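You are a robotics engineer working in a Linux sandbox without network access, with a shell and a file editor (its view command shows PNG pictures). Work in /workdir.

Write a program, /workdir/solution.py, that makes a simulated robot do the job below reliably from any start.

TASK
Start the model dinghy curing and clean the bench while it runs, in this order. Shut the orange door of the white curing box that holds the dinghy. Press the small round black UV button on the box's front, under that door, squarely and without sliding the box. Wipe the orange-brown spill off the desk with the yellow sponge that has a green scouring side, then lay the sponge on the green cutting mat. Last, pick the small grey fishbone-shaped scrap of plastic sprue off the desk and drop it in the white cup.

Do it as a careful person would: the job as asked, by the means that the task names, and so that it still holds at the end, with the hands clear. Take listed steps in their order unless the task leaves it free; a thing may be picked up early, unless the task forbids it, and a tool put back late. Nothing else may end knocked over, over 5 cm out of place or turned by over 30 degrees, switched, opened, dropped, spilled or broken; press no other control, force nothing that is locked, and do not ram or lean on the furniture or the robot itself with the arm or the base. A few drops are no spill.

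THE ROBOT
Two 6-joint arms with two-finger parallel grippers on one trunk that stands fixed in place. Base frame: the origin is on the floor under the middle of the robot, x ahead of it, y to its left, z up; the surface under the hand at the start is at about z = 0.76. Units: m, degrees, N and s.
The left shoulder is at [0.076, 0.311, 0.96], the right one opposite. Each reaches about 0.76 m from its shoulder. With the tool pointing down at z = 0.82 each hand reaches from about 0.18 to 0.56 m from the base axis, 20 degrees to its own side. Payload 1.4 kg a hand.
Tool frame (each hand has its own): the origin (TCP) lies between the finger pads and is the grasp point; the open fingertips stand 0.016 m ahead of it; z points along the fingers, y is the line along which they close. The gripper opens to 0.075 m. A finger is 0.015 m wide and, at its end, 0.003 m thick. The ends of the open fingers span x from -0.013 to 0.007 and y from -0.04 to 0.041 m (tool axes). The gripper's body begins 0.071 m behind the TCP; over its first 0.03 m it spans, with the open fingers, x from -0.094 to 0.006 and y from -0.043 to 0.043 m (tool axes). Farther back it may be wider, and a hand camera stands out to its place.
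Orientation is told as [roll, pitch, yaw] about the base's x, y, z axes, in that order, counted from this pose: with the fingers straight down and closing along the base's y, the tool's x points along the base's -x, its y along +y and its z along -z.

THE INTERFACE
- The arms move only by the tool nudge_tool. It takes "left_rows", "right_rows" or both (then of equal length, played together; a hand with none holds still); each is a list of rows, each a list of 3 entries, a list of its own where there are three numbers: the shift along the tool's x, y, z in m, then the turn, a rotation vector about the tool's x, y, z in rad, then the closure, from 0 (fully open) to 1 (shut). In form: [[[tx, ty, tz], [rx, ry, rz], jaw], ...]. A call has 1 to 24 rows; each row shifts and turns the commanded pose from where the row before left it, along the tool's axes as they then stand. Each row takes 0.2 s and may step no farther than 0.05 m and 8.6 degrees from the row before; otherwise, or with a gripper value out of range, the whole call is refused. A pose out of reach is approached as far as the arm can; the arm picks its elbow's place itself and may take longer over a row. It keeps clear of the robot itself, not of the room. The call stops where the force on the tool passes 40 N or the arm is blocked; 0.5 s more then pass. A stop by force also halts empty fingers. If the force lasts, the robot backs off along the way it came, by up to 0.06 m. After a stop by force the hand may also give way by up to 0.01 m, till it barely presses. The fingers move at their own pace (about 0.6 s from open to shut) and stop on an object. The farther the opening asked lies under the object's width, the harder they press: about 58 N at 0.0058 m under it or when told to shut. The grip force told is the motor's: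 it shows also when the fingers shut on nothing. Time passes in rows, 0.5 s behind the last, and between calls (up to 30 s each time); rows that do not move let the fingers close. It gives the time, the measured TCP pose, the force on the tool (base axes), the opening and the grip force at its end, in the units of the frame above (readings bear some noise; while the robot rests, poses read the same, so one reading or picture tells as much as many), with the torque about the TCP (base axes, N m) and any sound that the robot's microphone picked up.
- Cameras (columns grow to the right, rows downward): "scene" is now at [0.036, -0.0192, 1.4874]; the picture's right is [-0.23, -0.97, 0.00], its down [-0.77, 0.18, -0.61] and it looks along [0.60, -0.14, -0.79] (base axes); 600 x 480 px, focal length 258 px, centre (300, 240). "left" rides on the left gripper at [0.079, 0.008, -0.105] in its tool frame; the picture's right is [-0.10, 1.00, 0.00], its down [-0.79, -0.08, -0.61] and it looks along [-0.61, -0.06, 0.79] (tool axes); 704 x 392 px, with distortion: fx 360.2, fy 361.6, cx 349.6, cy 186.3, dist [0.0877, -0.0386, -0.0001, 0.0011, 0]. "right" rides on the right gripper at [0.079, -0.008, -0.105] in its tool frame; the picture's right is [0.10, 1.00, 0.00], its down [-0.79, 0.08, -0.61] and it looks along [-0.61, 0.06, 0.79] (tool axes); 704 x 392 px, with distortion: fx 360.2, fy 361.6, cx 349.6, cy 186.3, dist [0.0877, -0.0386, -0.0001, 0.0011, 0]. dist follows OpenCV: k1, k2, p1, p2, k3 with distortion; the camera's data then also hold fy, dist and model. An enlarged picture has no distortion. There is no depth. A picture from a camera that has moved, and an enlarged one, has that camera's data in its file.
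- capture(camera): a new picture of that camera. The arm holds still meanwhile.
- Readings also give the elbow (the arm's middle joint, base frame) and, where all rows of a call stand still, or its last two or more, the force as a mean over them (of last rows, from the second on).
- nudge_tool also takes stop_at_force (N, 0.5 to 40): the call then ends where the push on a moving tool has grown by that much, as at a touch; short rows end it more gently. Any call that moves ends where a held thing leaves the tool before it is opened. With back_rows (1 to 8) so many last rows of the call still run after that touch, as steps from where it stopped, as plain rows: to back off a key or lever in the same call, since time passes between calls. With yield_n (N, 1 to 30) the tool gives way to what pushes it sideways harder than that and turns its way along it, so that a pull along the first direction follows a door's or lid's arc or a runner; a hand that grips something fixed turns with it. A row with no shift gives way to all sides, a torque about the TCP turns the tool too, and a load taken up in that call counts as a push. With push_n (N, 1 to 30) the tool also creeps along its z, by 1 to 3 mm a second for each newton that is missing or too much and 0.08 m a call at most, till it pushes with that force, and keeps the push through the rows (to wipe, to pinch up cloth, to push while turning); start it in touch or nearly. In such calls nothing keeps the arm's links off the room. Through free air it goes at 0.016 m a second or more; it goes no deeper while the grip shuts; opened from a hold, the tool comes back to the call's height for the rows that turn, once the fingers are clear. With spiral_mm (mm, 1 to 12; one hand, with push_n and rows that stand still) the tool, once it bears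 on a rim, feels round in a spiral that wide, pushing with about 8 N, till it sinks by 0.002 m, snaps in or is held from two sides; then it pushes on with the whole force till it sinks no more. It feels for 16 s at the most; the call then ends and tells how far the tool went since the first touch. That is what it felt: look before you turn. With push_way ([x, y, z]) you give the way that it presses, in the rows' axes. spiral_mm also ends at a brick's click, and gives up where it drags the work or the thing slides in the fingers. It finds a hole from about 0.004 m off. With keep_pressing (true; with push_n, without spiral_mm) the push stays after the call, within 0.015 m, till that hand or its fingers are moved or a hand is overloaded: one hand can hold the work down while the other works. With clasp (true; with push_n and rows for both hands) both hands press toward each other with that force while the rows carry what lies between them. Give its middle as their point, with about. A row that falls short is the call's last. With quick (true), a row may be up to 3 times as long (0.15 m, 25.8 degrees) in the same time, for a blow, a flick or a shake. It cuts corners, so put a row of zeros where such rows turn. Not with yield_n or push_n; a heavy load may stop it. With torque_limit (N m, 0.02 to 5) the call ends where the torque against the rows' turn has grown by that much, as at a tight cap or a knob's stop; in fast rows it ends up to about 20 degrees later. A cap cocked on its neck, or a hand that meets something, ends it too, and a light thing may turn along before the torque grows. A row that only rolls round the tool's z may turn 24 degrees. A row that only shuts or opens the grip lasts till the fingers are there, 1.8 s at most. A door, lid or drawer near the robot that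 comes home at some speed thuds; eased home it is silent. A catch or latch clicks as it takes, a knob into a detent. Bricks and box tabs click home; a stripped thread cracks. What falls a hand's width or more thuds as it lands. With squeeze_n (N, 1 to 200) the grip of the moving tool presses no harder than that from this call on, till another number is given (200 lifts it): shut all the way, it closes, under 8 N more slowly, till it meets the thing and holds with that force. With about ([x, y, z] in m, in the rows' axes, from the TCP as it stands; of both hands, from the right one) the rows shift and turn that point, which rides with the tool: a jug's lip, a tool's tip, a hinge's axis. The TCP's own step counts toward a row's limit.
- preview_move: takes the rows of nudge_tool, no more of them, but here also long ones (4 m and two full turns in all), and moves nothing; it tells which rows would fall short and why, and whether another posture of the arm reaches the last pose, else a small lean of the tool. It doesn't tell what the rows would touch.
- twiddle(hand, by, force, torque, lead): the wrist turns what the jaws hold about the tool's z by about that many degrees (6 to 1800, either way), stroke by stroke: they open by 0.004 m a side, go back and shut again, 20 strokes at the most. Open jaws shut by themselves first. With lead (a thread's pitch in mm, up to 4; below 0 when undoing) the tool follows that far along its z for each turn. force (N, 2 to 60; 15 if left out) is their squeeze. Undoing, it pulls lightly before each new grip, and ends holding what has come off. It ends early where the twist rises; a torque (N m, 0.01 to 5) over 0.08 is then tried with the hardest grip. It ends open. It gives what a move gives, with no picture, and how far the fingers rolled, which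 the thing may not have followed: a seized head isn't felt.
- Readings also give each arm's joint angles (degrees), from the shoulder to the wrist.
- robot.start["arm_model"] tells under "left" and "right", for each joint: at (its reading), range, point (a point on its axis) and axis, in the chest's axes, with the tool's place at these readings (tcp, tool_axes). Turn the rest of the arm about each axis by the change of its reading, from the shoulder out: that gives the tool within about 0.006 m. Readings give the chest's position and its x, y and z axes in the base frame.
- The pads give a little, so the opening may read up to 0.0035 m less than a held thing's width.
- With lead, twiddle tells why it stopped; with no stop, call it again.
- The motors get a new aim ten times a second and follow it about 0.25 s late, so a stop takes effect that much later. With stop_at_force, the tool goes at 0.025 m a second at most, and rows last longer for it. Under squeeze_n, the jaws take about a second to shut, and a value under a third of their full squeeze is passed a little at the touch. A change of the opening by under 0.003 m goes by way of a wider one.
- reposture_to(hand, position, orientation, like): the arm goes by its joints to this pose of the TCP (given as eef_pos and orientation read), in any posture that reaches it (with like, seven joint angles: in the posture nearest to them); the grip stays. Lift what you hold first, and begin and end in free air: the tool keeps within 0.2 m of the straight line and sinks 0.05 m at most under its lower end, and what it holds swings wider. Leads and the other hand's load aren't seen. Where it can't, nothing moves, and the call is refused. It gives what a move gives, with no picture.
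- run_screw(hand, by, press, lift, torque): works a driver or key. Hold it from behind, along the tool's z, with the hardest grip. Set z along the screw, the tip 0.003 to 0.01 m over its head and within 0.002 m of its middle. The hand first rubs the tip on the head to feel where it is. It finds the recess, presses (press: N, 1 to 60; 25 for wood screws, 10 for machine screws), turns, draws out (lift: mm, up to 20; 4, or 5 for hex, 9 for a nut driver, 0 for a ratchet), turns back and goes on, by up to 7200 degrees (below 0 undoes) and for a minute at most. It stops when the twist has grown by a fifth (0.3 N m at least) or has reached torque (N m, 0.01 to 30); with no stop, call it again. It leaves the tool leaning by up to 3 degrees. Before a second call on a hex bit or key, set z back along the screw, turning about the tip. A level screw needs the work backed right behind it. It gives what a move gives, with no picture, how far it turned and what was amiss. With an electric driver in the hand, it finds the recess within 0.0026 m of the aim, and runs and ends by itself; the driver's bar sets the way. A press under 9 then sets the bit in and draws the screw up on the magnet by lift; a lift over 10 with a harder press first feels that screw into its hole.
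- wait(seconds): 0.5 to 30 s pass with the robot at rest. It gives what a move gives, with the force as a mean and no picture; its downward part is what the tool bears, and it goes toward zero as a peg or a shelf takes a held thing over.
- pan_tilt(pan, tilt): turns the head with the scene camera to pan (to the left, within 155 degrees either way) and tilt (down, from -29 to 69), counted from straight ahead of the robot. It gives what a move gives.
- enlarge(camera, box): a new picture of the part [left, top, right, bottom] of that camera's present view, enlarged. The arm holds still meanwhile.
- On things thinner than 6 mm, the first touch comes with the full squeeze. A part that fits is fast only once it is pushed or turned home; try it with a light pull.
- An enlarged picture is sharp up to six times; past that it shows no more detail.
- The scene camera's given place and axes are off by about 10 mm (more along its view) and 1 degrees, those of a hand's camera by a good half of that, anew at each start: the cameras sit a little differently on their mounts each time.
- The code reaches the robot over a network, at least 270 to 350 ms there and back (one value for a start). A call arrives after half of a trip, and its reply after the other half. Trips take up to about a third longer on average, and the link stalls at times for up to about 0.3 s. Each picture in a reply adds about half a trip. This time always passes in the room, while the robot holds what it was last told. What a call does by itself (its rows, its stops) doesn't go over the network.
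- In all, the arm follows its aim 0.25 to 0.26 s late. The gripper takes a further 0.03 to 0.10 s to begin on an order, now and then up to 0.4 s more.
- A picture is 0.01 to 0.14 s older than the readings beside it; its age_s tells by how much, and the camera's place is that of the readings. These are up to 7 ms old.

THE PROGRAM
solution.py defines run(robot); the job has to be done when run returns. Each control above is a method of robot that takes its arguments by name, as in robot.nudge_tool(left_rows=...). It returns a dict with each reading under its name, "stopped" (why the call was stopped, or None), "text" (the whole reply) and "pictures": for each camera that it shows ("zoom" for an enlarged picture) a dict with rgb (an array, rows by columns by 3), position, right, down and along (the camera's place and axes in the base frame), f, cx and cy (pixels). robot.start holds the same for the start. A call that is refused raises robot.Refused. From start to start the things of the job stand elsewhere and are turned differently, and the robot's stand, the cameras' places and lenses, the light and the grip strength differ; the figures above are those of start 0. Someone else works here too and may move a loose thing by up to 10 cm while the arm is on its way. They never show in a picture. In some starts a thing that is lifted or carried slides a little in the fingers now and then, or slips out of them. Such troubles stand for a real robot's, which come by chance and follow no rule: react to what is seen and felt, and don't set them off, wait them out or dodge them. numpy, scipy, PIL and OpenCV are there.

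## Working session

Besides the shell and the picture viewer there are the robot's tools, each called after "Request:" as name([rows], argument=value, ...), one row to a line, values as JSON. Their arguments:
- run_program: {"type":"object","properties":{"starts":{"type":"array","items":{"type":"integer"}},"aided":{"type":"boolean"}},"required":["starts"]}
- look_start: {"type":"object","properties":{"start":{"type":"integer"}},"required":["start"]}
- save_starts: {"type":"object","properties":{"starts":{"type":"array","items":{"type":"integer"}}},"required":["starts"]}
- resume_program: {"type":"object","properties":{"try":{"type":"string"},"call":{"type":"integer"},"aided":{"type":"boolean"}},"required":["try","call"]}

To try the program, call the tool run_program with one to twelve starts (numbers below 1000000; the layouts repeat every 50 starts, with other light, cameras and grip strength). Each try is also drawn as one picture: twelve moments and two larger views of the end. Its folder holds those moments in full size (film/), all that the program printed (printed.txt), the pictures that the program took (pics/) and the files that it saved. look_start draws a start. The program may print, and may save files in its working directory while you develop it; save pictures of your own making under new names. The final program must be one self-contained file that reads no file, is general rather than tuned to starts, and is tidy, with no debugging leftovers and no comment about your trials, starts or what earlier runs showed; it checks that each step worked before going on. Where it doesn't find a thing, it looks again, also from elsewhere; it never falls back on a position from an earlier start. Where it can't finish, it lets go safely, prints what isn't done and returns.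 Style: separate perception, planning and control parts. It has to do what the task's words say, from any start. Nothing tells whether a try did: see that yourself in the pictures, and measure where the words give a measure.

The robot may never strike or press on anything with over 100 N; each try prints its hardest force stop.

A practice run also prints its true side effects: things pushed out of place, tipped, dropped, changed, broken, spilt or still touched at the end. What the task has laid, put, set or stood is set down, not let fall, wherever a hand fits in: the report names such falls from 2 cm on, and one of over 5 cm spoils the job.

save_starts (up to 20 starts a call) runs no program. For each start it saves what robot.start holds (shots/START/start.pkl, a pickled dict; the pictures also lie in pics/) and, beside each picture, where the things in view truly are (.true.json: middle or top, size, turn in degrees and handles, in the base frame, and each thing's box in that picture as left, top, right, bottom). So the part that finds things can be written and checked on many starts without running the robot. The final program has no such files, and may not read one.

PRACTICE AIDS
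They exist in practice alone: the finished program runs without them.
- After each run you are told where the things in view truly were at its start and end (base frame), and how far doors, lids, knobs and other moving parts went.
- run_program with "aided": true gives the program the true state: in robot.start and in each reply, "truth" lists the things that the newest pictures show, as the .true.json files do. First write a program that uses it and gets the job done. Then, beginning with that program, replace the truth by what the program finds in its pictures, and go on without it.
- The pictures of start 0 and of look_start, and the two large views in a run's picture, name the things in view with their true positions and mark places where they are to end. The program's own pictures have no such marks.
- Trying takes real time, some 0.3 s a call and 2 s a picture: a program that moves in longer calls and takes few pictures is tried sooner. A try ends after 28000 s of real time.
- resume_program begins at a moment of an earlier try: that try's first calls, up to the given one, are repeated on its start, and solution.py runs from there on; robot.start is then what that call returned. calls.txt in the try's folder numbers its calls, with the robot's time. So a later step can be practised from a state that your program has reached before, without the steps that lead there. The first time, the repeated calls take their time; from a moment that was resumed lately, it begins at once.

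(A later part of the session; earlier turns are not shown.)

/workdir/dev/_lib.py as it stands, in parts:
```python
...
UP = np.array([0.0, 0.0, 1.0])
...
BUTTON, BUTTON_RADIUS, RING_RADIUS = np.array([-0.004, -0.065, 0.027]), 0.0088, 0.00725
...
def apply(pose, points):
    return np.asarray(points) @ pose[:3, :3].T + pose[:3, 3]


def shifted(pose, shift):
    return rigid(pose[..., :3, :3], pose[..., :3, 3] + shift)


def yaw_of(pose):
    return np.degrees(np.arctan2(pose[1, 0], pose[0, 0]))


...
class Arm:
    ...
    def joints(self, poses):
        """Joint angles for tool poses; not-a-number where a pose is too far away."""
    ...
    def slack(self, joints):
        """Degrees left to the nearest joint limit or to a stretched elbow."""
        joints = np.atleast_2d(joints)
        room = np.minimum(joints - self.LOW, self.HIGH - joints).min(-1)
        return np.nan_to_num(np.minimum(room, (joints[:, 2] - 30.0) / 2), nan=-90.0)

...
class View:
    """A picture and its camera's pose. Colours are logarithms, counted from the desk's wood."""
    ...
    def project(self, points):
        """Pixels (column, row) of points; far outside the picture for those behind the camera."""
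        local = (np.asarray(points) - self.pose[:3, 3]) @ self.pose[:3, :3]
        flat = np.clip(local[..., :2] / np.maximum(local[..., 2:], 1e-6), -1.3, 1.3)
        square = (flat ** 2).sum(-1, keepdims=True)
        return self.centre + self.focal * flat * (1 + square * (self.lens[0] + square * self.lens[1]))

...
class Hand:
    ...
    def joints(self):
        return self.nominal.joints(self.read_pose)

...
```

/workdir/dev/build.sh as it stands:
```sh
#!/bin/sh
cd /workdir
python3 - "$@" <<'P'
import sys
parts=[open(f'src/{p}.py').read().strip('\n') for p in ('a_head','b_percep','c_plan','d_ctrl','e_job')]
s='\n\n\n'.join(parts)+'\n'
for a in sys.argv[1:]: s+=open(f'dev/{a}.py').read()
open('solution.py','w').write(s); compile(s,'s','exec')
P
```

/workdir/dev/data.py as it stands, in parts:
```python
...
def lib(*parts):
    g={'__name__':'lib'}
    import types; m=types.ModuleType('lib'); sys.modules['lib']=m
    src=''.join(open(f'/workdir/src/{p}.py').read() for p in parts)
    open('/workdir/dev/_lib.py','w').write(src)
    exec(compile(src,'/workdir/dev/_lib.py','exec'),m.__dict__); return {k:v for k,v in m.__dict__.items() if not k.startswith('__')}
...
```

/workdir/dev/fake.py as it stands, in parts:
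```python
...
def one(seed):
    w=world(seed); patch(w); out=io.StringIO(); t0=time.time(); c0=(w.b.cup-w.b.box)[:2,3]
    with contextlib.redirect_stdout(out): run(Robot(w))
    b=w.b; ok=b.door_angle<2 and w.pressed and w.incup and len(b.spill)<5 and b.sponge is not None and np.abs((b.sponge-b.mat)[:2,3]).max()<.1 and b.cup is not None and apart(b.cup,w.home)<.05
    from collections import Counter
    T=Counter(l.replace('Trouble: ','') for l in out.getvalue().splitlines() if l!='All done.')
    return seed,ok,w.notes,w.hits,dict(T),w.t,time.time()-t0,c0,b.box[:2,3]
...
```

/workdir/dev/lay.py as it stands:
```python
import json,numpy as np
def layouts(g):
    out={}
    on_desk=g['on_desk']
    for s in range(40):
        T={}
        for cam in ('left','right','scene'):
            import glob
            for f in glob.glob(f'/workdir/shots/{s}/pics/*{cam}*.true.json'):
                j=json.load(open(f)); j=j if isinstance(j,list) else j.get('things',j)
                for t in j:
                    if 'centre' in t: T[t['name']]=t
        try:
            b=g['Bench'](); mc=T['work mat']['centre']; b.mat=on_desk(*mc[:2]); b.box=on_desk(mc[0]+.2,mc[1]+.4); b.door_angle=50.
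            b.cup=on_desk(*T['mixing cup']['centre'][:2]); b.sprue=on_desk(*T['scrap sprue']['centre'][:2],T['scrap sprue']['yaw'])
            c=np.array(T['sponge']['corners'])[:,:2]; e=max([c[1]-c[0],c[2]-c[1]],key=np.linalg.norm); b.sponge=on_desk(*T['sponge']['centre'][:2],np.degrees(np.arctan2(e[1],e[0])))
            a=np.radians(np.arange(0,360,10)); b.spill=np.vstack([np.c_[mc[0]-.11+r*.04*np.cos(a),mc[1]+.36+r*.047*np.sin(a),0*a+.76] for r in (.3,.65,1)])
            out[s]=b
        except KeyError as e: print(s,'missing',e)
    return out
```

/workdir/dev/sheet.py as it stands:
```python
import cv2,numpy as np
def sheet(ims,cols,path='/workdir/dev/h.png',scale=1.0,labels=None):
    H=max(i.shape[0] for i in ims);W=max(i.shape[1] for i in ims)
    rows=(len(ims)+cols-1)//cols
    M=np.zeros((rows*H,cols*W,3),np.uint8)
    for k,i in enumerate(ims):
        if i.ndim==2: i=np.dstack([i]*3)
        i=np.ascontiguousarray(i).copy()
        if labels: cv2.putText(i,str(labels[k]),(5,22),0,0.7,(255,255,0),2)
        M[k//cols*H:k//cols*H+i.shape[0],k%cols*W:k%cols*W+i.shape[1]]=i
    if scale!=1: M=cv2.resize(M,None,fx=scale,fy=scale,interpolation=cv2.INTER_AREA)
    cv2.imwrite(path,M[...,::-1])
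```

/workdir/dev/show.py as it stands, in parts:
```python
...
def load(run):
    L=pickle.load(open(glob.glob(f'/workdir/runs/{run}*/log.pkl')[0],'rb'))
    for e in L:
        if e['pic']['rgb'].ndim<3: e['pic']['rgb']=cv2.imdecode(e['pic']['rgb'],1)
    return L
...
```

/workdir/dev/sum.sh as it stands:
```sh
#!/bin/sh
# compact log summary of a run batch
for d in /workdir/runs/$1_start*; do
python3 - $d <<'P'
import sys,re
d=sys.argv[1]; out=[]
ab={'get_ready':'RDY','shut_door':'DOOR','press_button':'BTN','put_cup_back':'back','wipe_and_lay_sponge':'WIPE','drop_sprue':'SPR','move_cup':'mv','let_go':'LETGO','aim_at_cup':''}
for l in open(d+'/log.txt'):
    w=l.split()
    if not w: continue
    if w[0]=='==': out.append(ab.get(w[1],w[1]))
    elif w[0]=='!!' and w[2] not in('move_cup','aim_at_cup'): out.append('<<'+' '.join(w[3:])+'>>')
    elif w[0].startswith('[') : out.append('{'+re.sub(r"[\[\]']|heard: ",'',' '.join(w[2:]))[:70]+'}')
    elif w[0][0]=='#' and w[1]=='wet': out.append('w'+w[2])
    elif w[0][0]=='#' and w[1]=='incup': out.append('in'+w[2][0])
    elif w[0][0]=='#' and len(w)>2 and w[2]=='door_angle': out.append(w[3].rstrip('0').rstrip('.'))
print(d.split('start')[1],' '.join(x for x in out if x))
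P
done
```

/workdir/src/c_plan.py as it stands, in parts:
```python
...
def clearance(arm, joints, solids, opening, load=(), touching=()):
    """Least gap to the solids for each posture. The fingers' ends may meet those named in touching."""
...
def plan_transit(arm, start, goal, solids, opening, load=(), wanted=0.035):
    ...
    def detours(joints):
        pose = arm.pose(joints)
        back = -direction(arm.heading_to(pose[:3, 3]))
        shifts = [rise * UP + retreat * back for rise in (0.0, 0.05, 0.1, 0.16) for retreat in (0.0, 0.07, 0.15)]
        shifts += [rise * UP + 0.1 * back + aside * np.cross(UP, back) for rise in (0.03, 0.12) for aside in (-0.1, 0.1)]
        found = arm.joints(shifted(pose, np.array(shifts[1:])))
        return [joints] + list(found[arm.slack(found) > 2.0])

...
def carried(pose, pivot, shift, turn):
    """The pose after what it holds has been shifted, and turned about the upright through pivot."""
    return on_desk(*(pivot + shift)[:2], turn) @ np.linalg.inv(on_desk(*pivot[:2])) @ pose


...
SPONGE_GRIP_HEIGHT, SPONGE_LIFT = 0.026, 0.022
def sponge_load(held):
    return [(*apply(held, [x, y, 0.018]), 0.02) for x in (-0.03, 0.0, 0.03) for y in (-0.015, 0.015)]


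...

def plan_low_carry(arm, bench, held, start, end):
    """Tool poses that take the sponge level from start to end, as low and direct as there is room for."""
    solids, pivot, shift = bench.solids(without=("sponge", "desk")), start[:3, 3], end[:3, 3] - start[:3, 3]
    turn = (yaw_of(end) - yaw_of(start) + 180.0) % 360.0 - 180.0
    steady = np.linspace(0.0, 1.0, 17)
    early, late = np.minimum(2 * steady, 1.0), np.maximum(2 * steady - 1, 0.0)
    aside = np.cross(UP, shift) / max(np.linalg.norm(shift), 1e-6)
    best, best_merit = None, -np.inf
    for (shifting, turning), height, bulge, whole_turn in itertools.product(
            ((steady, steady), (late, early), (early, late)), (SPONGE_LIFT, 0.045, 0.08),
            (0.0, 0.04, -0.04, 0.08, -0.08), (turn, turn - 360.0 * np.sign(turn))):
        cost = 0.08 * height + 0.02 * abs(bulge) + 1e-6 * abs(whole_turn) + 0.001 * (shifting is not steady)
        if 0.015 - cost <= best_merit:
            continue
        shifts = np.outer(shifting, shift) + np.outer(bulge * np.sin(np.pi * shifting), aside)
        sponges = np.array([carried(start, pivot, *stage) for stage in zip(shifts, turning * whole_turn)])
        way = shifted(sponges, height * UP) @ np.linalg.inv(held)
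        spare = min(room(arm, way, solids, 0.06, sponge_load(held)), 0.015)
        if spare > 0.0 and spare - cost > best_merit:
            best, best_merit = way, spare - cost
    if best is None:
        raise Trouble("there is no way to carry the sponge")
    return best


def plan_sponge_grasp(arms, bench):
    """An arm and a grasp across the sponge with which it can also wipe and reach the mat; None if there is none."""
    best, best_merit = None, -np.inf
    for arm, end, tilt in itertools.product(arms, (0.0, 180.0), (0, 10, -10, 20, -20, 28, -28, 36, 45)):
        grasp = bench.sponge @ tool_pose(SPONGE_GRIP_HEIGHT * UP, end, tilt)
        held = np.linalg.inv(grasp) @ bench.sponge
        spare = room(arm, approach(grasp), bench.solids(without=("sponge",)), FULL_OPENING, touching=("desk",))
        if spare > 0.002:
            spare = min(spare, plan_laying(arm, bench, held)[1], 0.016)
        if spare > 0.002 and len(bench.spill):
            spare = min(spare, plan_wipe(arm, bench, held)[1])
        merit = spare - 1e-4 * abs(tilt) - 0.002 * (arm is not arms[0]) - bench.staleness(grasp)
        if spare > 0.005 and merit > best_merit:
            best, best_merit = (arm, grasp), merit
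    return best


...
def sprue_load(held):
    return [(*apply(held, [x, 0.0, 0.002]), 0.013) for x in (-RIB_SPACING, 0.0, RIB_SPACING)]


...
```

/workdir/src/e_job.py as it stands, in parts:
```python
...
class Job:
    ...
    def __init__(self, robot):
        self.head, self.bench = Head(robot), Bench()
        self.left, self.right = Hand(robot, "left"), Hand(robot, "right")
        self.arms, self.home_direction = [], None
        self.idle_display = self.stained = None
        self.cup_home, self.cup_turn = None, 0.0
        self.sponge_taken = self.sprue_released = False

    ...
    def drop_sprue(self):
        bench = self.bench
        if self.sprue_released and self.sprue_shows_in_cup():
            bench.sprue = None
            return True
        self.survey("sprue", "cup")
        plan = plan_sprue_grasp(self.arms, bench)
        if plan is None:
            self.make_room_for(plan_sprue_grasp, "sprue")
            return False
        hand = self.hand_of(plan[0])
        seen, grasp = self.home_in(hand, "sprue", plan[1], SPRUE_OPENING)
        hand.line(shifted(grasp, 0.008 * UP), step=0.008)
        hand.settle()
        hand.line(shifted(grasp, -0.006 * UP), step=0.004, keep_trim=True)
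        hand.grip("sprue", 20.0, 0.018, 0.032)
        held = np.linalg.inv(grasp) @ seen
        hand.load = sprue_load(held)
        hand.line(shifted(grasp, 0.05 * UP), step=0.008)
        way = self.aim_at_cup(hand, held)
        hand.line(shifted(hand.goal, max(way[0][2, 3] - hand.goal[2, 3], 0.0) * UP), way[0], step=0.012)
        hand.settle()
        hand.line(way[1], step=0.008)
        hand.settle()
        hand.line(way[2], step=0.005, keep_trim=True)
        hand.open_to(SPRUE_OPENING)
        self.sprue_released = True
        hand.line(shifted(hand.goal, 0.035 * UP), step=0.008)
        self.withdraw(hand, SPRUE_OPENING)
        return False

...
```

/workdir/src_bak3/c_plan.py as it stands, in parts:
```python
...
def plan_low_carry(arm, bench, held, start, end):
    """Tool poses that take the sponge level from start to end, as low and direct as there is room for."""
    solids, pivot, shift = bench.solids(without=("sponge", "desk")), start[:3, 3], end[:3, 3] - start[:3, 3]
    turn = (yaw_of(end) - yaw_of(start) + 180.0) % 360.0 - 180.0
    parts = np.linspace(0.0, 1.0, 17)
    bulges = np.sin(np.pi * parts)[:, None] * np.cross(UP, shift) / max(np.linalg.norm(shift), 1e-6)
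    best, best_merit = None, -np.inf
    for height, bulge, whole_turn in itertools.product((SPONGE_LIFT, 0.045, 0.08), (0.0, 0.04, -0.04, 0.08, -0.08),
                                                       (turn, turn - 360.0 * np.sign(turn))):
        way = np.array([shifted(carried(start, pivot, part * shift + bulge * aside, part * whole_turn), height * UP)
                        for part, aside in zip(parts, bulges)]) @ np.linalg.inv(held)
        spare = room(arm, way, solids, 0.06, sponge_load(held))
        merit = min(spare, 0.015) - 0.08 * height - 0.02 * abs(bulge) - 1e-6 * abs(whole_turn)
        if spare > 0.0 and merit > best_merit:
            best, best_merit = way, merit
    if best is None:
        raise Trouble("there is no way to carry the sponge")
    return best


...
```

```bash
cd /workdir; cat > dev/f3.py <<'P'
import sys; sys.path.insert(0,'/workdir/dev')
import fake; from fake import *
fake.MOVE=1
f=M.plan_low_carry
def w(*a):
    try: return f(*a)
    except Trouble: got.append(copy.deepcopy(a)); raise
M.plan_low_carry=w
for seed in eval(sys.argv[1]):
    got=[]; one(seed)
    arm,bench,held,start,end=got[0]
    solids, pivot, shift = bench.solids(without=("sponge", "desk")), start[:3, 3], end[:3, 3] - start[:3, 3]
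    turn = (yaw_of(end) - yaw_of(start) + 180.0) % 360.0 - 180.0
    print(seed,'turn',turn)
    for t in (turn,turn-360*np.sign(turn)):
      way=np.array([shifted(carried(start,pivot,p*shift,p*t),.022*UP) for p in np.linspace(0,1,9)])@np.linalg.inv(held); J=arm.joints(way)
      for j in J: print('  ',j.round(),round(arm.slack(j)[0]),sorted((round(clearance(arm,j[None],[s],.06,sponge_load(held)).min()*1e3),s.name) for s in solids)[:1])
      print()
P
export OMP_NUM_THREADS=1 OPENBLAS_NUM_THREADS=1; python3 dev/f3.py '[13,120,1049]'
```

```text
13 turn 160.0
   [-18.  50.  79.  62. -17.  56.] 25 [(37, 'cup')]
   [-19.  43.  91.  50. -20.  79.] 30 [(26, 'cup')]
   [-23.  37. 102.  36. -19. 104.] 14 [(11, 'cup')]
   [-28.  32. 111.  24. -16. 130.] -12 [(-1000, 'back row')]
   [-36.  30. 115.  17.  -8. 157.] -39 [(-1000, 'back row')]
   [ -44.   31.  113.   16.    1. -176.] -58 [(-1000, 'back row')]
   [ -51.   37.  103.   23.   10. -150.] -32 [(-1000, 'back row')]
   [ -56.   47.   85.   37.   17. -125.] -7 [(-1000, 'back row')]
   [ -59.   62.   55.   59.   20. -101.] 13 [(49, 'cup')]

   [-18.  50.  79.  62. -17.  56.] 25 [(37, 'cup')]
   [-24.  62.  56.  78. -13.  38.] 10 [(14, 'cup')]
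   [-31.  nan  nan  nan  -7.  20.] -90 [(-1000, 'back row')]
   [-38.  nan  nan  nan  -1.   3.] -90 [(-1000, 'back row')]
   [-44.  nan  nan  nan   5. -15.] -90 [(-1000, 'back row')]
   [-50.  nan  nan  nan  11. -33.] -90 [(-1000, 'back row')]
   [-55.  nan  nan  nan  16. -54.] -90 [(-1000, 'back row')]
   [-58.  77.  25.  83.  19. -76.] -3 [(-1000, 'back row')]
   [ -59.   62.   55.   59.   20. -101.] 13 [(49, 'cup')]

120 turn -122.6222972286684
   [ 16.  67.  49.  64.  28. -88.] 10 [(34, 'cup')]
   [  19.   54.   75.   42.   27. -109.] 9 [(30, 'cup')]
   [  24.   46.   91.   25.   22. -131.] -13 [(-1000, 'back row')]
   [  30.   41.  101.   13.   14. -152.] -34 [(-1000, 'back row')]
   [  38.   40.  105.    8.    4. -172.] -54 [(-1000, 'back row')]
   [ 45.  41. 102.  10.  -7. 168.] -50 [(-1000, 'back row')]
   [ 52.  45.  93.  18. -16. 147.] -29 [(-1000, 'back row')]
   [ 57.  53.  77.  33. -23. 127.] -9 [(-1000, 'back row')]
   [ 61.  67.  50.  56. -27. 106.] 10 [(112, 'cup')]

   [ 16.  67.  49.  64.  28. -88.] 10 [(34, 'cup')]
   [ 20.  nan  nan  nan  25. -60.] -90 [(-1000, 'back row')]
   [ 26.  nan  nan  nan  17. -36.] -90 [(-1000, 'back row')]
   [ 33.  nan  nan  nan   8. -15.] -90 [(-1000, 'back row')]
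   [41. nan nan nan -3.  5.] -90 [(-1000, 'back row')]
   [ 48.  nan  nan  nan -13.  25.] -90 [(-1000, 'back row')]
   [ 54.  nan  nan  nan -22.  48.] -90 [(-1000, 'back row')]
   [ 59.  nan  nan  nan -27.  75.] -90 [(-1000, 'back row')]
   [ 61.  67.  50.  56. -27. 106.] 10 [(112, 'cup')]

1049 turn 127.56245406361342
   [ 63.  28. 123.  19. -26. 112.] 6 [(35, 'stand')]
   [ 60.  26. 128.   8. -22. 132.] -14 [(-1000, 'back row')]
   [ 56.  25. 130.   1. -14. 151.] -33 [(-1000, 'back row')]
   [ 52.  26. 129.  -3.  -5. 170.] -52 [(-1000, 'back row')]
   [  47.   29.  124.   -1.    4. -172.] -54 [(-1000, 'back row')]
   [  44.   34.  115.    6.   13. -154.] -36 [(-1000, 'back row')]
   [  41.   41.  101.   18.   20. -137.] -19 [(-1000, 'back row')]
   [  40.   50.   83.   34.   25. -119.] -1 [(-1000, 'back row')]
   [  40.   65.   54.   56.   28. -101.] 12 [(84, 'handle')]

   [ 63.  28. 123.  19. -26. 112.] 6 [(35, 'stand')]
   [ 64.  45.  93.  48. -28.  79.] 32 [(56, 'stand')]
   [ 61.  66.  53.  79. -22.  50.] 9 [(91, 'stand')]
   [ 56.  nan  nan  nan -13.  26.] -90 [(-1000, 'back row')]
   [51. nan nan nan -2.  5.] -90 [(-1000, 'back row')]
   [ 46.  nan  nan  nan   9. -17.] -90 [(-1000, 'back row')]
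   [ 42.  nan  nan  nan  19. -40.] -90 [(-1000, 'back row')]
   [ 39.  nan  nan  nan  26. -68.] -90 [(-1000, 'back row')]
   [  40.   65.   54.   56.   28. -101.] 12 [(84, 'handle')]
```

```bash
cd /workdir; python3 - <<'P'
s=open('src/c_plan.py').read(); old=open('src_bak3/c_plan.py').read()
a=s.index('def plan_low_carry'); b=s.index('def plan_sponge_grasp')
o=old[old.index('def plan_low_carry'):old.index('def plan_sponge_grasp')]
o=o.replace('''    for height, bulge, whole_turn in itertools.product((SPONGE_LIFT, 0.045, 0.08), (0.0, 0.04, -0.04, 0.08, -0.08),
''','''    for height, bulge, whole_turn in itertools.product((SPONGE_LIFT, 0.045, 0.08), np.linspace(-0.12, 0.12, 7),
''')
open('src/c_plan.py','w').write(s[:a]+o+s[b:])
def sub(path,a,b,n=1):
    s=open(path).read(); assert s.count(a)>=1,(path,a); open(path,'w').write(s.replace(a,b) if n==0 else s.replace(a,b,n))
sub('src/e_job.py','self.sponge_taken = self.sprue_released = False','self.sponge_taken = self.sprue_taken = False')
sub('src/e_job.py','if self.sprue_released and','if self.sprue_taken and')
sub('src/e_job.py','''        hand.load = sprue_load(held)
''','''        hand.load, self.sprue_taken = sprue_load(held), True
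''')
sub('src/e_job.py','''        self.sprue_released = True
''','')
sub('src/c_plan.py','''        shifts += [rise * UP + 0.1 * back + aside * np.cross(UP, back) for rise in (0.03, 0.12) for aside in (-0.1, 0.1)]
''','''        shifts += [rise * UP + 0.1 * (back + side * np.cross(UP, back)) for rise in (0.03, 0.12) for side in (-1, 1)]
''')
P
export OMP_NUM_THREADS=1 OPENBLAS_NUM_THREADS=1; python3 dev/f2.py '[1016,1020,13,120,1049]' 1 2>&1 | cut -c1-200; dev/build.sh harness full
```

```text
1016 True ['moved:sprue[-280   85]']
1020 True ['moved:sprue[-241   95]']
13 True []
120 True ['moved:cup[-109  -96]']
  carry ['wipe_and_lay_sponge', 'carry_sponge'] -1 [513. -47. 808.] head 108 tilt 28 [ 16.  67.  49.  64.  28. -88.] [(34, 'cup'), (125, 'handle')] cup [0.5909 0.024 ]
  carry ['wipe_and_lay_sponge', 'carry_sponge'] -1 [426. 122. 808.] head -15 tilt 28 [ 61.  67.  50.  56. -27. 106.] [(112, 'cup'), (122, 'stand')] cup [0.5909 0.024 ]
1049 True []
  carry ['wipe_and_lay_sponge', 'carry_sponge'] -1 [327. -23. 808.] head -8 tilt 28 [ 63.  28. 123.  19. -26. 112.] [(35, 'stand'), (194, 'cup')] cup [ 0.5958 -0.0717]
  carry ['wipe_and_lay_sponge', 'carry_sponge'] -1 [392. 128. 808.] head 120 tilt 28 [  40.   65.   54.   56.   28. -101.] [(84, 'handle'), (111, 'door')] cup [ 0.5958 -0.0717]
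```

Request:
run_program(starts=[82,86,87,88,89,100,102,104,106,107,109,111])

```text
start 82: the program ran to its end; ended at 225 s after 117 calls; force stops 0; side effects: none; picture: runs/023_start82/film.png
truly, at the start (base frame, m): curing box door middle [0.566, 0.204, 0.881], turned to 50.0 degrees (shut 0.0, open 110.0); curing box start button middle [0.648, 0.105, 0.787], slid to -0.0 (shut 0.0, open 0.002); sponge middle [0.412, 0.02, 0.776]; work mat top [0.45, -0.23, 0.763], turned -90.0 degrees; scrap sprue middle [0.49, 0.231, 0.762], turned 150.0 degrees; mixing cup middle [0.621, -0.072, 0.79], turned 116.0 degrees; work mat middle [0.45, -0.23, 0.761], turned -90.0 degrees
truly, at the end (base frame, m): curing box door middle [0.646, 0.166, 0.881], turned to 0.0 degrees (shut 0.0, open 110.0); curing box start button middle [0.648, 0.105, 0.787], slid to -0.0 (shut 0.0, open 0.002); sponge middle [0.41, -0.155, 0.779]; work mat top [0.45, -0.23, 0.763], turned -90.0 degrees; scrap sprue middle [0.623, -0.072, 0.788], turned -150.0 degrees; mixing cup middle [0.621, -0.072, 0.79], turned 116.0 degrees; spare rudder middle [0.4, -0.83, 0.762], turned -90.0 degrees
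truly, parts that move: curing box door turns from 0 (shut) to 110 (open) degrees: 50 at the start, -0 to 50 on the way, 0 at the end; curing box start button slides from 0 (shut) to 2 (open) mm: -0 at the start, -0 to 1.5 on the way, -0 at the end; parts scale tare button slides from 0 (shut) to 2 (open) mm: -0 at the start, -0 to -0 on the way, -0 at the end; charger start button slides from 0 (shut) to 2 (open) mm: -0 at the start, -0 to -0 on the way, -0 at the end
All done.

start 86: the program ran to its end; ended at 281 s after 150 calls; force stops 0; side effects: none; picture: runs/023_start86/film.png
truly, at the start (base frame, m): curing box door middle [0.616, 0.204, 0.881], turned to 50.0 degrees (shut 0.0, open 110.0); curing box start button middle [0.698, 0.105, 0.787], slid to -0.0 (shut 0.0, open 0.002); sponge middle [0.377, 0.009, 0.776]; work mat top [0.5, -0.23, 0.763], turned -90.0 degrees; scrap sprue middle [0.505, 0.243, 0.762], turned -117.0 degrees; mixing cup middle [0.475, 0.019, 0.79], turned 91.0 degrees; work mat middle [0.5, -0.23, 0.761], turned -90.0 degrees
truly, at the end (base frame, m): curing box door middle [0.696, 0.166, 0.881], turned to 0.0 degrees (shut 0.0, open 110.0); curing box start button middle [0.698, 0.105, 0.787], slid to -0.0 (shut 0.0, open 0.002); sponge middle [0.468, -0.153, 0.779]; work mat top [0.5, -0.23, 0.763], turned -90.0 degrees; scrap sprue middle [0.48, 0.015, 0.788], turned -123.0 degrees; mixing cup middle [0.478, 0.013, 0.79], turned 93.0 degrees
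truly, parts that move: curing box door turns from 0 (shut) to 110 (open) degrees: 50 at the start, -0 to 50 on the way, 0 at the end; curing box start button slides from 0 (shut) to 2 (open) mm: -0 at the start, -0 to 1.5 on the way, -0 at the end; parts scale tare button slides from 0 (shut) to 2 (open) mm: -0 at the start, -0 to -0 on the way, -0 at the end; charger start button slides from 0 (shut) to 2 (open) mm: -0 at the start, -0 to -0 on the way, -0 at the end
All done.

start 87: the program ran to its end; ended at 335 s after 180 calls; force stops 0; side effects: none; picture: runs/023_start87/film.png
truly, at the start (base frame, m): curing box door middle [0.566, 0.204, 0.881], turned to 50.0 degrees (shut 0.0, open 110.0); sponge middle [0.359, 0.029, 0.776]; scrap sprue middle [0.382, 0.218, 0.762], turned -156.0 degrees; mixing cup middle [0.6, -0.07, 0.79], turned 34.0 degrees; work mat middle [0.45, -0.23, 0.761], turned -90.0 degrees
truly, at the end (base frame, m): curing box door middle [0.646, 0.166, 0.881], turned to 0.0 degrees (shut 0.0, open 110.0); curing box start button middle [0.648, 0.105, 0.787], slid to -0.0 (shut 0.0, open 0.002); sponge middle [0.451, -0.225, 0.779]; work mat top [0.45, -0.23, 0.763], turned -90.0 degrees; scrap sprue middle [0.603, -0.07, 0.788], turned -131.0 degrees; mixing cup middle [0.6, -0.07, 0.79], turned 34.0 degrees; work mat middle [0.45, -0.23, 0.761], turned -90.0 degrees; spare rudder middle [0.4, -0.83, 0.762], turned -90.0 degrees
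truly, parts that move: curing box door turns from 0 (shut) to 110 (open) degrees: 50 at the start, -0 to 50 on the way, 0 at the end; curing box start button slides from 0 (shut) to 2 (open) mm: -0 at the start, -0 to -0 on the way, -0 at the end; parts scale tare button slides from 0 (shut) to 2 (open) mm: -0 at the start, -0 to -0 on the way, -0 at the end; charger start button slides from 0 (shut) to 2 (open) mm: -0 at the start, -0 to -0 on the way, -0 at the end
Trouble: the button is not to be seen
Trouble: the button is not to be seen
Trouble: the button is not to be seen
Trouble: the button is not to be seen
Trouble: the button is not to be seen
Trouble: the button is not to be seen
Trouble: the button is not to be seen
Trouble: the button is not to be seen
Not done: press the UV button

start 88: the program ran to its end; ended at 219 s after 118 calls; force stops 0; side effects: none; picture: runs/023_start88/film.png
truly, at the start (base frame, m): curing box door middle [0.566, 0.204, 0.881], turned to 50.0 degrees (shut 0.0, open 110.0); curing box start button middle [0.648, 0.105, 0.787], slid to -0.0 (shut 0.0, open 0.002); sponge middle [0.392, 0.004, 0.776]; work mat top [0.45, -0.23, 0.763], turned -90.0 degrees; scrap sprue middle [0.299, 0.245, 0.762], turned -86.0 degrees; mixing cup middle [0.622, 0.01, 0.79], turned 84.0 degrees; work mat middle [0.45, -0.23, 0.761], turned -90.0 degrees
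truly, at the end (base frame, m): curing box door middle [0.646, 0.166, 0.881], turned to 0.0 degrees (shut 0.0, open 110.0); curing box start button middle [0.648, 0.105, 0.787], slid to -0.0 (shut 0.0, open 0.002); sponge middle [0.406, -0.151, 0.779]; work mat top [0.45, -0.23, 0.763], turned -90.0 degrees; scrap sprue middle [0.62, 0.022, 0.793], turned 130.0 degrees; mixing cup middle [0.623, 0.009, 0.79], turned 85.0 degrees; spare rudder middle [0.4, -0.83, 0.762], turned -90.0 degrees; work mat middle [0.45, -0.23, 0.761], turned -90.0 degrees
truly, parts that move: curing box door turns from 0 (shut) to 110 (open) degrees: 50 at the start, -0 to 50 on the way, 0 at the end; curing box start button slides from 0 (shut) to 2 (open) mm: -0 at the start, -0 to 1.5 on the way, -0 at the end; parts scale tare button slides from 0 (shut) to 2 (open) mm: -0 at the start, -0 to -0 on the way, -0 at the end; charger start button slides from 0 (shut) to 2 (open) mm: -0 at the start, -0 to -0 on the way, -0 at the end
All done.

start 89: the program ran to its end; ended at 280 s after 152 calls; force stops 0; side effects: none; picture: runs/023_start89/film.png
truly, at the start (base frame, m): curing box door middle [0.566, 0.154, 0.881], turned to 50.0 degrees (shut 0.0, open 110.0); sponge middle [0.383, -0.072, 0.776]; work mat top [0.45, -0.28, 0.763], turned -90.0 degrees; scrap sprue middle [0.32, 0.2, 0.762], turned 146.0 degrees; mixing cup middle [0.594, 0.024, 0.79], turned 129.0 degrees; work mat middle [0.45, -0.28, 0.761], turned -90.0 degrees
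truly, at the end (base frame, m): curing box door middle [0.646, 0.116, 0.881], turned to 0.0 degrees (shut 0.0, open 110.0); curing box start button middle [0.648, 0.055, 0.787], slid to -0.0 (shut 0.0, open 0.002); sponge middle [0.449, -0.279, 0.779]; work mat top [0.45, -0.28, 0.763], turned -90.0 degrees; scrap sprue middle [0.6, 0.025, 0.788], turned -166.0 degrees; mixing cup middle [0.598, 0.024, 0.79], turned 126.0 degrees; work mat middle [0.45, -0.28, 0.761], turned -90.0 degrees
truly, parts that move: curing box door turns from 0 (shut) to 110 (open) degrees: 50 at the start, -0 to 50 on the way, 0 at the end; curing box start button slides from 0 (shut) to 2 (open) mm: -0 at the start, -0 to 1.4 on the way, -0 at the end; parts scale tare button slides from 0 (shut) to 2 (open) mm: -0 at the start, -0 to -0 on the way, -0 at the end; charger start button slides from 0 (shut) to 2 (open) mm: -0 at the start, -0 to -0 on the way, -0 at the end
All done.

start 100: the program ran to its end; ended at 261 s after 142 calls; force stops 0; side effects: none; picture: runs/023_start100/film.png
truly, at the start (base frame, m): curing box door middle [0.616, 0.154, 0.881], turned to 50.0 degrees (shut 0.0, open 110.0); curing box start button middle [0.698, 0.055, 0.787], slid to -0.0 (shut 0.0, open 0.002); sponge middle [0.512, -0.048, 0.776]; work mat top [0.5, -0.28, 0.763], turned -90.0 degrees; scrap sprue middle [0.511, 0.146, 0.762], turned 154.0 degrees; mixing cup middle [0.633, -0.037, 0.79], turned -126.0 degrees; work mat middle [0.5, -0.28, 0.761], turned -90.0 degrees
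truly, at the end (base frame, m): curing box door middle [0.696, 0.116, 0.881], turned to 0.0 degrees (shut 0.0, open 110.0); curing box start button middle [0.698, 0.055, 0.787], slid to -0.0 (shut 0.0, open 0.002); sponge middle [0.466, -0.201, 0.779]; work mat top [0.5, -0.28, 0.763], turned -90.0 degrees; scrap sprue middle [0.65, -0.048, 0.788], turned 164.0 degrees; mixing cup middle [0.649, -0.046, 0.79], turned -126.0 degrees; work mat middle [0.5, -0.28, 0.761], turned -90.0 degrees
truly, parts that move: curing box door turns from 0 (shut) to 110 (open) degrees: 50 at the start, -0 to 50 on the way, 0 at the end; curing box start button slides from 0 (shut) to 2 (open) mm: -0 at the start, -0 to 1.5 on the way, -0 at the end; parts scale tare button slides from 0 (shut) to 2 (open) mm: -0 at the start, -0 to -0 on the way, -0 at the end; charger start button slides from 0 (shut) to 2 (open) mm: -0 at the start, -0 to -0 on the way, -0 at the end
All done.

start 102: the program ran to its end; ended at 292 s after 153 calls; force stops 0; side effects: none; picture: runs/023_start102/film.png
truly, at the start (base frame, m): curing box door middle [0.566, 0.204, 0.881], turned to 50.0 degrees (shut 0.0, open 110.0); curing box start button middle [0.648, 0.105, 0.787], slid to -0.0 (shut 0.0, open 0.002); sponge middle [0.418, -0.001, 0.776]; work mat top [0.45, -0.23, 0.763], turned -90.0 degrees; scrap sprue middle [0.302, 0.269, 0.762], turned 111.0 degrees; mixing cup middle [0.503, 0.111, 0.79], turned -35.0 degrees; work mat middle [0.45, -0.23, 0.761], turned -90.0 degrees
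truly, at the end (base frame, m): curing box door middle [0.646, 0.166, 0.881], turned to 0.0 degrees (shut 0.0, open 110.0); curing box start button middle [0.648, 0.105, 0.787], slid to -0.0 (shut 0.0, open 0.002); sponge middle [0.449, -0.154, 0.779]; work mat top [0.45, -0.23, 0.763], turned -90.0 degrees; scrap sprue middle [0.503, 0.097, 0.792], turned 98.0 degrees; mixing cup middle [0.508, 0.106, 0.79], turned -35.0 degrees; work mat middle [0.45, -0.23, 0.761], turned -90.0 degrees; spare rudder middle [0.4, -0.83, 0.762], turned -90.0 degrees
truly, parts that move: curing box door turns from 0 (shut) to 110 (open) degrees: 50 at the start, -0 to 50 on the way, 0 at the end; curing box start button slides from 0 (shut) to 2 (open) mm: -0 at the start, -0 to 1.5 on the way, -0 at the end; charger start button slides from 0 (shut) to 2 (open) mm: -0 at the start, -0 to -0 on the way, -0 at the end; parts scale tare button slides from 0 (shut) to 2 (open) mm: -0 at the start, -0 to -0 on the way, -0 at the end
All done.

start 104: the program ran to its end; ended at 230 s after 121 calls; force stops 0; side effects: none; picture: runs/023_start104/film.png
truly, at the start (base frame, m): curing box door middle [0.566, 0.204, 0.881], turned to 50.0 degrees (shut 0.0, open 110.0); curing box start button middle [0.648, 0.105, 0.787], slid to -0.0 (shut 0.0, open 0.002); sponge middle [0.288, -0.04, 0.776]; work mat top [0.45, -0.23, 0.763], turned -90.0 degrees; scrap sprue middle [0.504, 0.249, 0.762], turned -47.0 degrees; mixing cup middle [0.604, -0.121, 0.79], turned -142.0 degrees; work mat middle [0.45, -0.23, 0.761], turned -90.0 degrees
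truly, at the end (base frame, m): curing box door middle [0.646, 0.166, 0.881], turned to 0.0 degrees (shut 0.0, open 110.0); sponge middle [0.416, -0.152, 0.779]; work mat top [0.45, -0.23, 0.763], turned -90.0 degrees; scrap sprue middle [0.595, -0.115, 0.794], turned 37.0 degrees; mixing cup middle [0.605, -0.122, 0.79], turned -142.0 degrees; spare rudder middle [0.4, -0.83, 0.762], turned -90.0 degrees
truly, parts that move: curing box door turns from 0 (shut) to 110 (open) degrees: 50 at the start, -0 to 50 on the way, 0 at the end; curing box start button slides from 0 (shut) to 2 (open) mm: -0 at the start, -0 to 1.5 on the way, -0 at the end; parts scale tare button slides from 0 (shut) to 2 (open) mm: -0 at the start, -0 to -0 on the way, -0 at the end; charger start button slides from 0 (shut) to 2 (open) mm: -0 at the start, -0 to -0 on the way, -0 at the end
All done.

start 106: the program ran to its end; ended at 440 s after 223 calls; force stops 0; side effects: none; picture: runs/023_start106/film.png
truly, at the start (base frame, m): curing box door middle [0.566, 0.204, 0.881], turned to 50.0 degrees (shut 0.0, open 110.0); curing box start button middle [0.648, 0.105, 0.787], slid to -0.0 (shut 0.0, open 0.002); sponge middle [0.425, -0.016, 0.776]; work mat top [0.45, -0.23, 0.763], turned -90.0 degrees; scrap sprue middle [0.326, 0.258, 0.762], turned -132.0 degrees; mixing cup middle [0.602, 0.041, 0.79], turned 104.0 degrees; work mat middle [0.45, -0.23, 0.761], turned -90.0 degrees
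truly, at the end (base frame, m): curing box door middle [0.646, 0.166, 0.881], turned to 0.0 degrees (shut 0.0, open 110.0); curing box start button middle [0.648, 0.105, 0.787], slid to -0.0 (shut 0.0, open 0.002); sponge middle [0.407, -0.147, 0.779]; work mat top [0.45, -0.23, 0.763], turned -90.0 degrees; scrap sprue middle [0.603, 0.043, 0.788], turned -78.0 degrees; mixing cup middle [0.604, 0.041, 0.79], turned 105.0 degrees; spare rudder middle [0.4, -0.83, 0.762], turned -90.0 degrees
truly, parts that move: curing box door turns from 0 (shut) to 110 (open) degrees: 50 at the start, -0 to 50 on the way, 0 at the end; curing box start button slides from 0 (shut) to 2 (open) mm: -0 at the start, -0 to -0 on the way, -0 at the end; parts scale tare button slides from 0 (shut) to 2 (open) mm: -0 at the start, -0 to -0 on the way, -0 at the end; charger start button slides from 0 (shut) to 2 (open) mm: -0 at the start, -0 to -0 on the way, -0 at the end
Trouble: the button is not to be seen
Trouble: the button is not to be seen
Trouble: the button is not to be seen
Trouble: the button is not to be seen
Trouble: the button is not to be seen
Trouble: the button is not to be seen
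Trouble: the button is not to be seen
Trouble: the button is not to be seen
Not done: press the UV button

start 107: the program ran to its end; ended at 228 s after 121 calls; force stops 0; side effects: none; picture: runs/023_start107/film.png
truly, at the start (base frame, m): curing box door middle [0.516, 0.154, 0.881], turned to 50.0 degrees (shut 0.0, open 110.0); sponge middle [0.306, -0.069, 0.776]; work mat top [0.4, -0.28, 0.763], turned -90.0 degrees; scrap sprue middle [0.384, 0.079, 0.762], turned -81.0 degrees; mixing cup middle [0.555, -0.099, 0.79], turned 106.0 degrees; work mat middle [0.4, -0.28, 0.761], turned -90.0 degrees
truly, at the end (base frame, m): curing box door middle [0.596, 0.116, 0.881], turned to 0.0 degrees (shut 0.0, open 110.0); sponge middle [0.403, -0.278, 0.779]; work mat top [0.4, -0.28, 0.763], turned -90.0 degrees; scrap sprue middle [0.56, -0.09, 0.793], turned 65.0 degrees; mixing cup middle [0.556, -0.1, 0.79], turned 107.0 degrees; work mat middle [0.4, -0.28, 0.761], turned -90.0 degrees
truly, parts that move: curing box door turns from 0 (shut) to 110 (open) degrees: 50 at the start, -0 to 50 on the way, 0 at the end; curing box start button slides from 0 (shut) to 2 (open) mm: -0 at the start, -0 to 1.5 on the way, -0 at the end; parts scale tare button slides from 0 (shut) to 2 (open) mm: -0 at the start, -0 to -0 on the way, -0 at the end; charger start button slides from 0 (shut) to 2 (open) mm: -0 at the start, -0 to -0 on the way, -0 at the end
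All done.

start 109: the program ran to its end; ended at 288 s after 149 calls; force stops 0; side effects: none; picture: runs/023_start109/film.png
truly, at the start (base frame, m): curing box door middle [0.566, 0.204, 0.881], turned to 50.0 degrees (shut 0.0, open 110.0); curing box start button middle [0.648, 0.105, 0.787], slid to -0.0 (shut 0.0, open 0.002); sponge middle [0.318, -0.027, 0.776]; work mat top [0.45, -0.23, 0.763], turned -90.0 degrees; scrap sprue middle [0.432, 0.237, 0.762], turned 114.0 degrees; mixing cup middle [0.458, 0.029, 0.79], turned 5.0 degrees; work mat middle [0.45, -0.23, 0.761], turned -90.0 degrees
truly, at the end (base frame, m): curing box door middle [0.646, 0.166, 0.881], turned to 0.0 degrees (shut 0.0, open 110.0); curing box start button middle [0.648, 0.105, 0.787], slid to -0.0 (shut 0.0, open 0.002); sponge middle [0.452, -0.229, 0.779]; work mat top [0.45, -0.23, 0.763], turned -90.0 degrees; scrap sprue middle [0.462, 0.026, 0.788], turned 111.0 degrees; mixing cup middle [0.46, 0.027, 0.79], turned 4.0 degrees; spare rudder middle [0.4, -0.83, 0.762], turned -90.0 degrees; work mat middle [0.45, -0.23, 0.761], turned -90.0 degrees
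truly, parts that move: curing box door turns from 0 (shut) to 110 (open) degrees: 50 at the start, -0 to 50 on the way, 0 at the end; curing box start button slides from 0 (shut) to 2 (open) mm: -0 at the start, -0 to 1.5 on the way, -0 at the end; parts scale tare button slides from 0 (shut) to 2 (open) mm: -0 at the start, -0 to -0 on the way, -0 at the end; charger start button slides from 0 (shut) to 2 (open) mm: -0 at the start, -0 to -0 on the way, -0 at the end
All done.

start 111: the program ran to its end; ended at 291 s after 158 calls; force stops 0; side effects: none; picture: runs/023_start111/film.png
truly, at the start (base frame, m): curing box door middle [0.566, 0.154, 0.881], turned to 50.0 degrees (shut 0.0, open 110.0); curing box start button middle [0.648, 0.055, 0.787], slid to -0.0 (shut 0.0, open 0.002); sponge middle [0.424, -0.046, 0.776]; work mat top [0.45, -0.28, 0.763], turned -90.0 degrees; scrap sprue middle [0.369, 0.212, 0.762], turned -120.0 degrees; mixing cup middle [0.555, -0.082, 0.79], turned 34.0 degrees; work mat middle [0.45, -0.28, 0.761], turned -90.0 degrees
truly, at the end (base frame, m): curing box door middle [0.646, 0.116, 0.881], turned to 0.0 degrees (shut 0.0, open 110.0); curing box start button middle [0.648, 0.055, 0.787], slid to -0.0 (shut 0.0, open 0.002); sponge middle [0.413, -0.201, 0.779]; work mat top [0.45, -0.28, 0.763], turned -90.0 degrees; scrap sprue middle [0.562, -0.086, 0.788], turned 154.0 degrees; mixing cup middle [0.56, -0.084, 0.79], turned 36.0 degrees; work mat middle [0.45, -0.28, 0.761], turned -90.0 degrees
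truly, parts that move: curing box door turns from 0 (shut) to 110 (open) degrees: 50 at the start, 0 to 50 on the way, 0 at the end; curing box start button slides from 0 (shut) to 2 (open) mm: -0 at the start, -0 to 1.4 on the way, -0 at the end; parts scale tare button slides from 0 (shut) to 2 (open) mm: -0 at the start, -0 to -0 on the way, -0 at the end; charger start button slides from 0 (shut) to 2 (open) mm: -0 at the start, -0 to -0 on the way, -0 at the end
All done.
```

```bash
cd /workdir; dev/sum.sh 023 | cut -c1-330; cat dev/show.py; for s in 87 106; do grep -n "button\|box" runs/023_start$s/log.txt | head -12; done
```

```text
100 RDY 50 w548 DOOR 50 mv DOOR 50 10 3 0.25 DOOR 0.75 BTN {click} BTN back WIPE w0 WIPE w0 SPR SPR inT back LETGO
102 RDY 49.75 w582 DOOR 49.75 mv DOOR 49.75 10.25 3.25 0.5 0.5 DOOR 0.75 BTN {click} BTN back mv back WIPE w0 WIPE w0 SPR SPR inT back LETGO
104 RDY 49.5 w554 DOOR 49.5 14 2.5 0.25 DOOR 0.25 BTN {click} BTN back WIPE w0 WIPE w0 SPR SPR inT back LETGO
106 RDY 49.75 w554 DOOR 49.75 mv DOOR 49.75 6.5 4 0.25 DOOR 0.25 BTN <<the button is not to be seen>> LETGO BTN <<the button is not to be seen>> LETGO BTN <<the button is not to be seen>> LETGO BTN <<the button is not to be seen>> LETGO BTN <<the button is not to be seen>> LETGO BTN <<the button is not to be seen>> LETGO BTN <<t
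107 RDY 49.75 w594 DOOR 49.75 10 4 0.5 0.5 DOOR 0.5 BTN {click} BTN back WIPE w0 WIPE w0 SPR SPR inT back LETGO
109 RDY 50 w547 DOOR 50 mv DOOR 50 12 3 1 1 DOOR 1 BTN {click} BTN back mv back WIPE w0 WIPE w0 SPR SPR inT back LETGO
111 RDY 50 w593 DOOR 50.25 mv DOOR 50.25 10.25 3.25 0.75 0.75 DOOR 0.75 BTN {click} BTN back mv back WIPE w0 WIPE w0 SPR SPR inT back LETGO
82 RDY 50 w594 DOOR 50 7.5 3.5 0.75 0.75 DOOR 0.25 BTN {click} BTN back WIPE w0 WIPE w0 SPR SPR inT back LETGO
86 RDY 50 w599 DOOR 50 mv DOOR 50 11.5 3.25 0.75 0.75 DOOR 0.5 BTN {click} BTN back mv back WIPE w0 WIPE w0 SPR SPR inT back LETGO
87 RDY 50 w590 DOOR 50 6.75 3.75 0.75 0.75 DOOR 0.25 BTN <<the button is not to be seen>> LETGO BTN <<the button is not to be seen>> LETGO BTN <<the button is not to be seen>> LETGO BTN <<the button is not to be seen>> LETGO BTN <<the button is not to be seen>> LETGO BTN <<the button is not to be seen>> LETGO BTN <<the button is
88 RDY 50 w588 DOOR 50 7.5 4 0.75 0.75 DOOR 0.75 BTN {click} BTN back WIPE w0 WIPE w0 SPR SPR inT back LETGO
89 RDY 49.75 w597 DOOR 49.75 mv DOOR 49.75 8.25 3 1.25 0.75 0.75 DOOR 0.5 BTN {click} BTN back mv back WIPE w0 WIPE w0 SPR SPR inT back LETGO
import sys,pickle,cv2,glob; sys.path.insert(0,'/workdir/dev')
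from sheet import sheet
def load(run):
    L=pickle.load(open(glob.glob(f'/workdir/runs/{run}*/log.pkl')[0],'rb'))
    for e in L:
        if e['pic']['rgb'].ndim<3: e['pic']['rgb']=cv2.imdecode(e['pic']['rgb'],1)
    return L
if __name__=='__main__':
    tags=sys.argv[2].split(','); cols=int(sys.argv[3]) if len(sys.argv)>3 else 3; sc=float(sys.argv[4]) if len(sys.argv)>4 else 1
    S=[(r,i,e) for r in sys.argv[1].split(',') for i,e in enumerate(load(r)) if e['tag'] in tags or str(i) in tags or (e.get('kw',{}).get('near') and e['tag'][5:]+'*' in tags) or (e['tag']=='trace_cup' and 'cup*' in tags)]
    sheet([e['pic']['rgb'] for r,i,e in S],cols,scale=sc,labels=[f"{r[-3:]} {i} {e['tag']}" for r,i,e in S])
3: #0 t6 box [656.8 156.5 760. ] -1 0.45
4: #1 t6 box [657.5 156.2 760. ] -1 0.83
37:== press_button t67 call 36
47: #20 t78 button None 0.11
48:!! Trouble press_button the button is not to be seen
53:== press_button t88 call 47
63: #26 t99 button None 0.12
64:!! Trouble press_button the button is not to be seen
69:== press_button t108 call 58
79: #32 t119 button None 0.13
80:!! Trouble press_button the button is not to be seen
85:== press_button t128 call 69
4: #0 t10 box [654.8 187.7 760. ] 1 0.61
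5: #1 t10 box [655.3 187.7 760. ] 1 0.86
56:== press_button t104 call 51
66: #25 t117 button None 0.06
67:!! Trouble press_button the button is not to be seen
72:== press_button t127 call 63
82: #31 t140 button None 0.06
83:!! Trouble press_button the button is not to be seen
88:== press_button t150 call 75
98: #37 t163 button None 0.07
99:!! Trouble press_button the button is not to be seen
104:== press_button t173 call 87
```

```bash
cd /workdir; cat dev/sheet.py; python3 - <<'P'
import sys; sys.path.insert(0,'/workdir/dev')
from show import *
from data import *
g=lib('a_head','b_percep'); globals().update(g)
ims=[];lab=[]
for r,i in (('023_start87',20),('023_start106',25),('023_start88',None),('023_start82',None)):
    L=load(r); e=[e for e in L if e['tag']=='find_button'][0]
    v=View(e['pic'],e['pose']); box=e['args'][0]; im=e['pic']['rgb'].copy()
    p=v.project(apply(box,BUTTON)); cv2.drawMarker(im,tuple(p.astype(int).tolist()),(255,0,0),cv2.MARKER_CROSS,12,1)
    ims.append(im); lab.append(r)
sheet(ims,2,scale=1,labels=lab)
P
```

```text
import cv2,numpy as np
def sheet(ims,cols,path='/workdir/dev/h.png',scale=1.0,labels=None):
    H=max(i.shape[0] for i in ims);W=max(i.shape[1] for i in ims)
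    rows=(len(ims)+cols-1)//cols
    M=np.zeros((rows*H,cols*W,3),np.uint8)
    for k,i in enumerate(ims):
        if i.ndim==2: i=np.dstack([i]*3)
        i=np.ascontiguousarray(i).copy()
        if labels: cv2.putText(i,str(labels[k]),(5,22),0,0.7,(255,255,0),2)
        M[k//cols*H:k//cols*H+i.shape[0],k%cols*W:k%cols*W+i.shape[1]]=i
    if scale!=1: M=cv2.resize(M,None,fx=scale,fy=scale,interpolation=cv2.INTER_AREA)
    cv2.imwrite(path,M[...,::-1])
```

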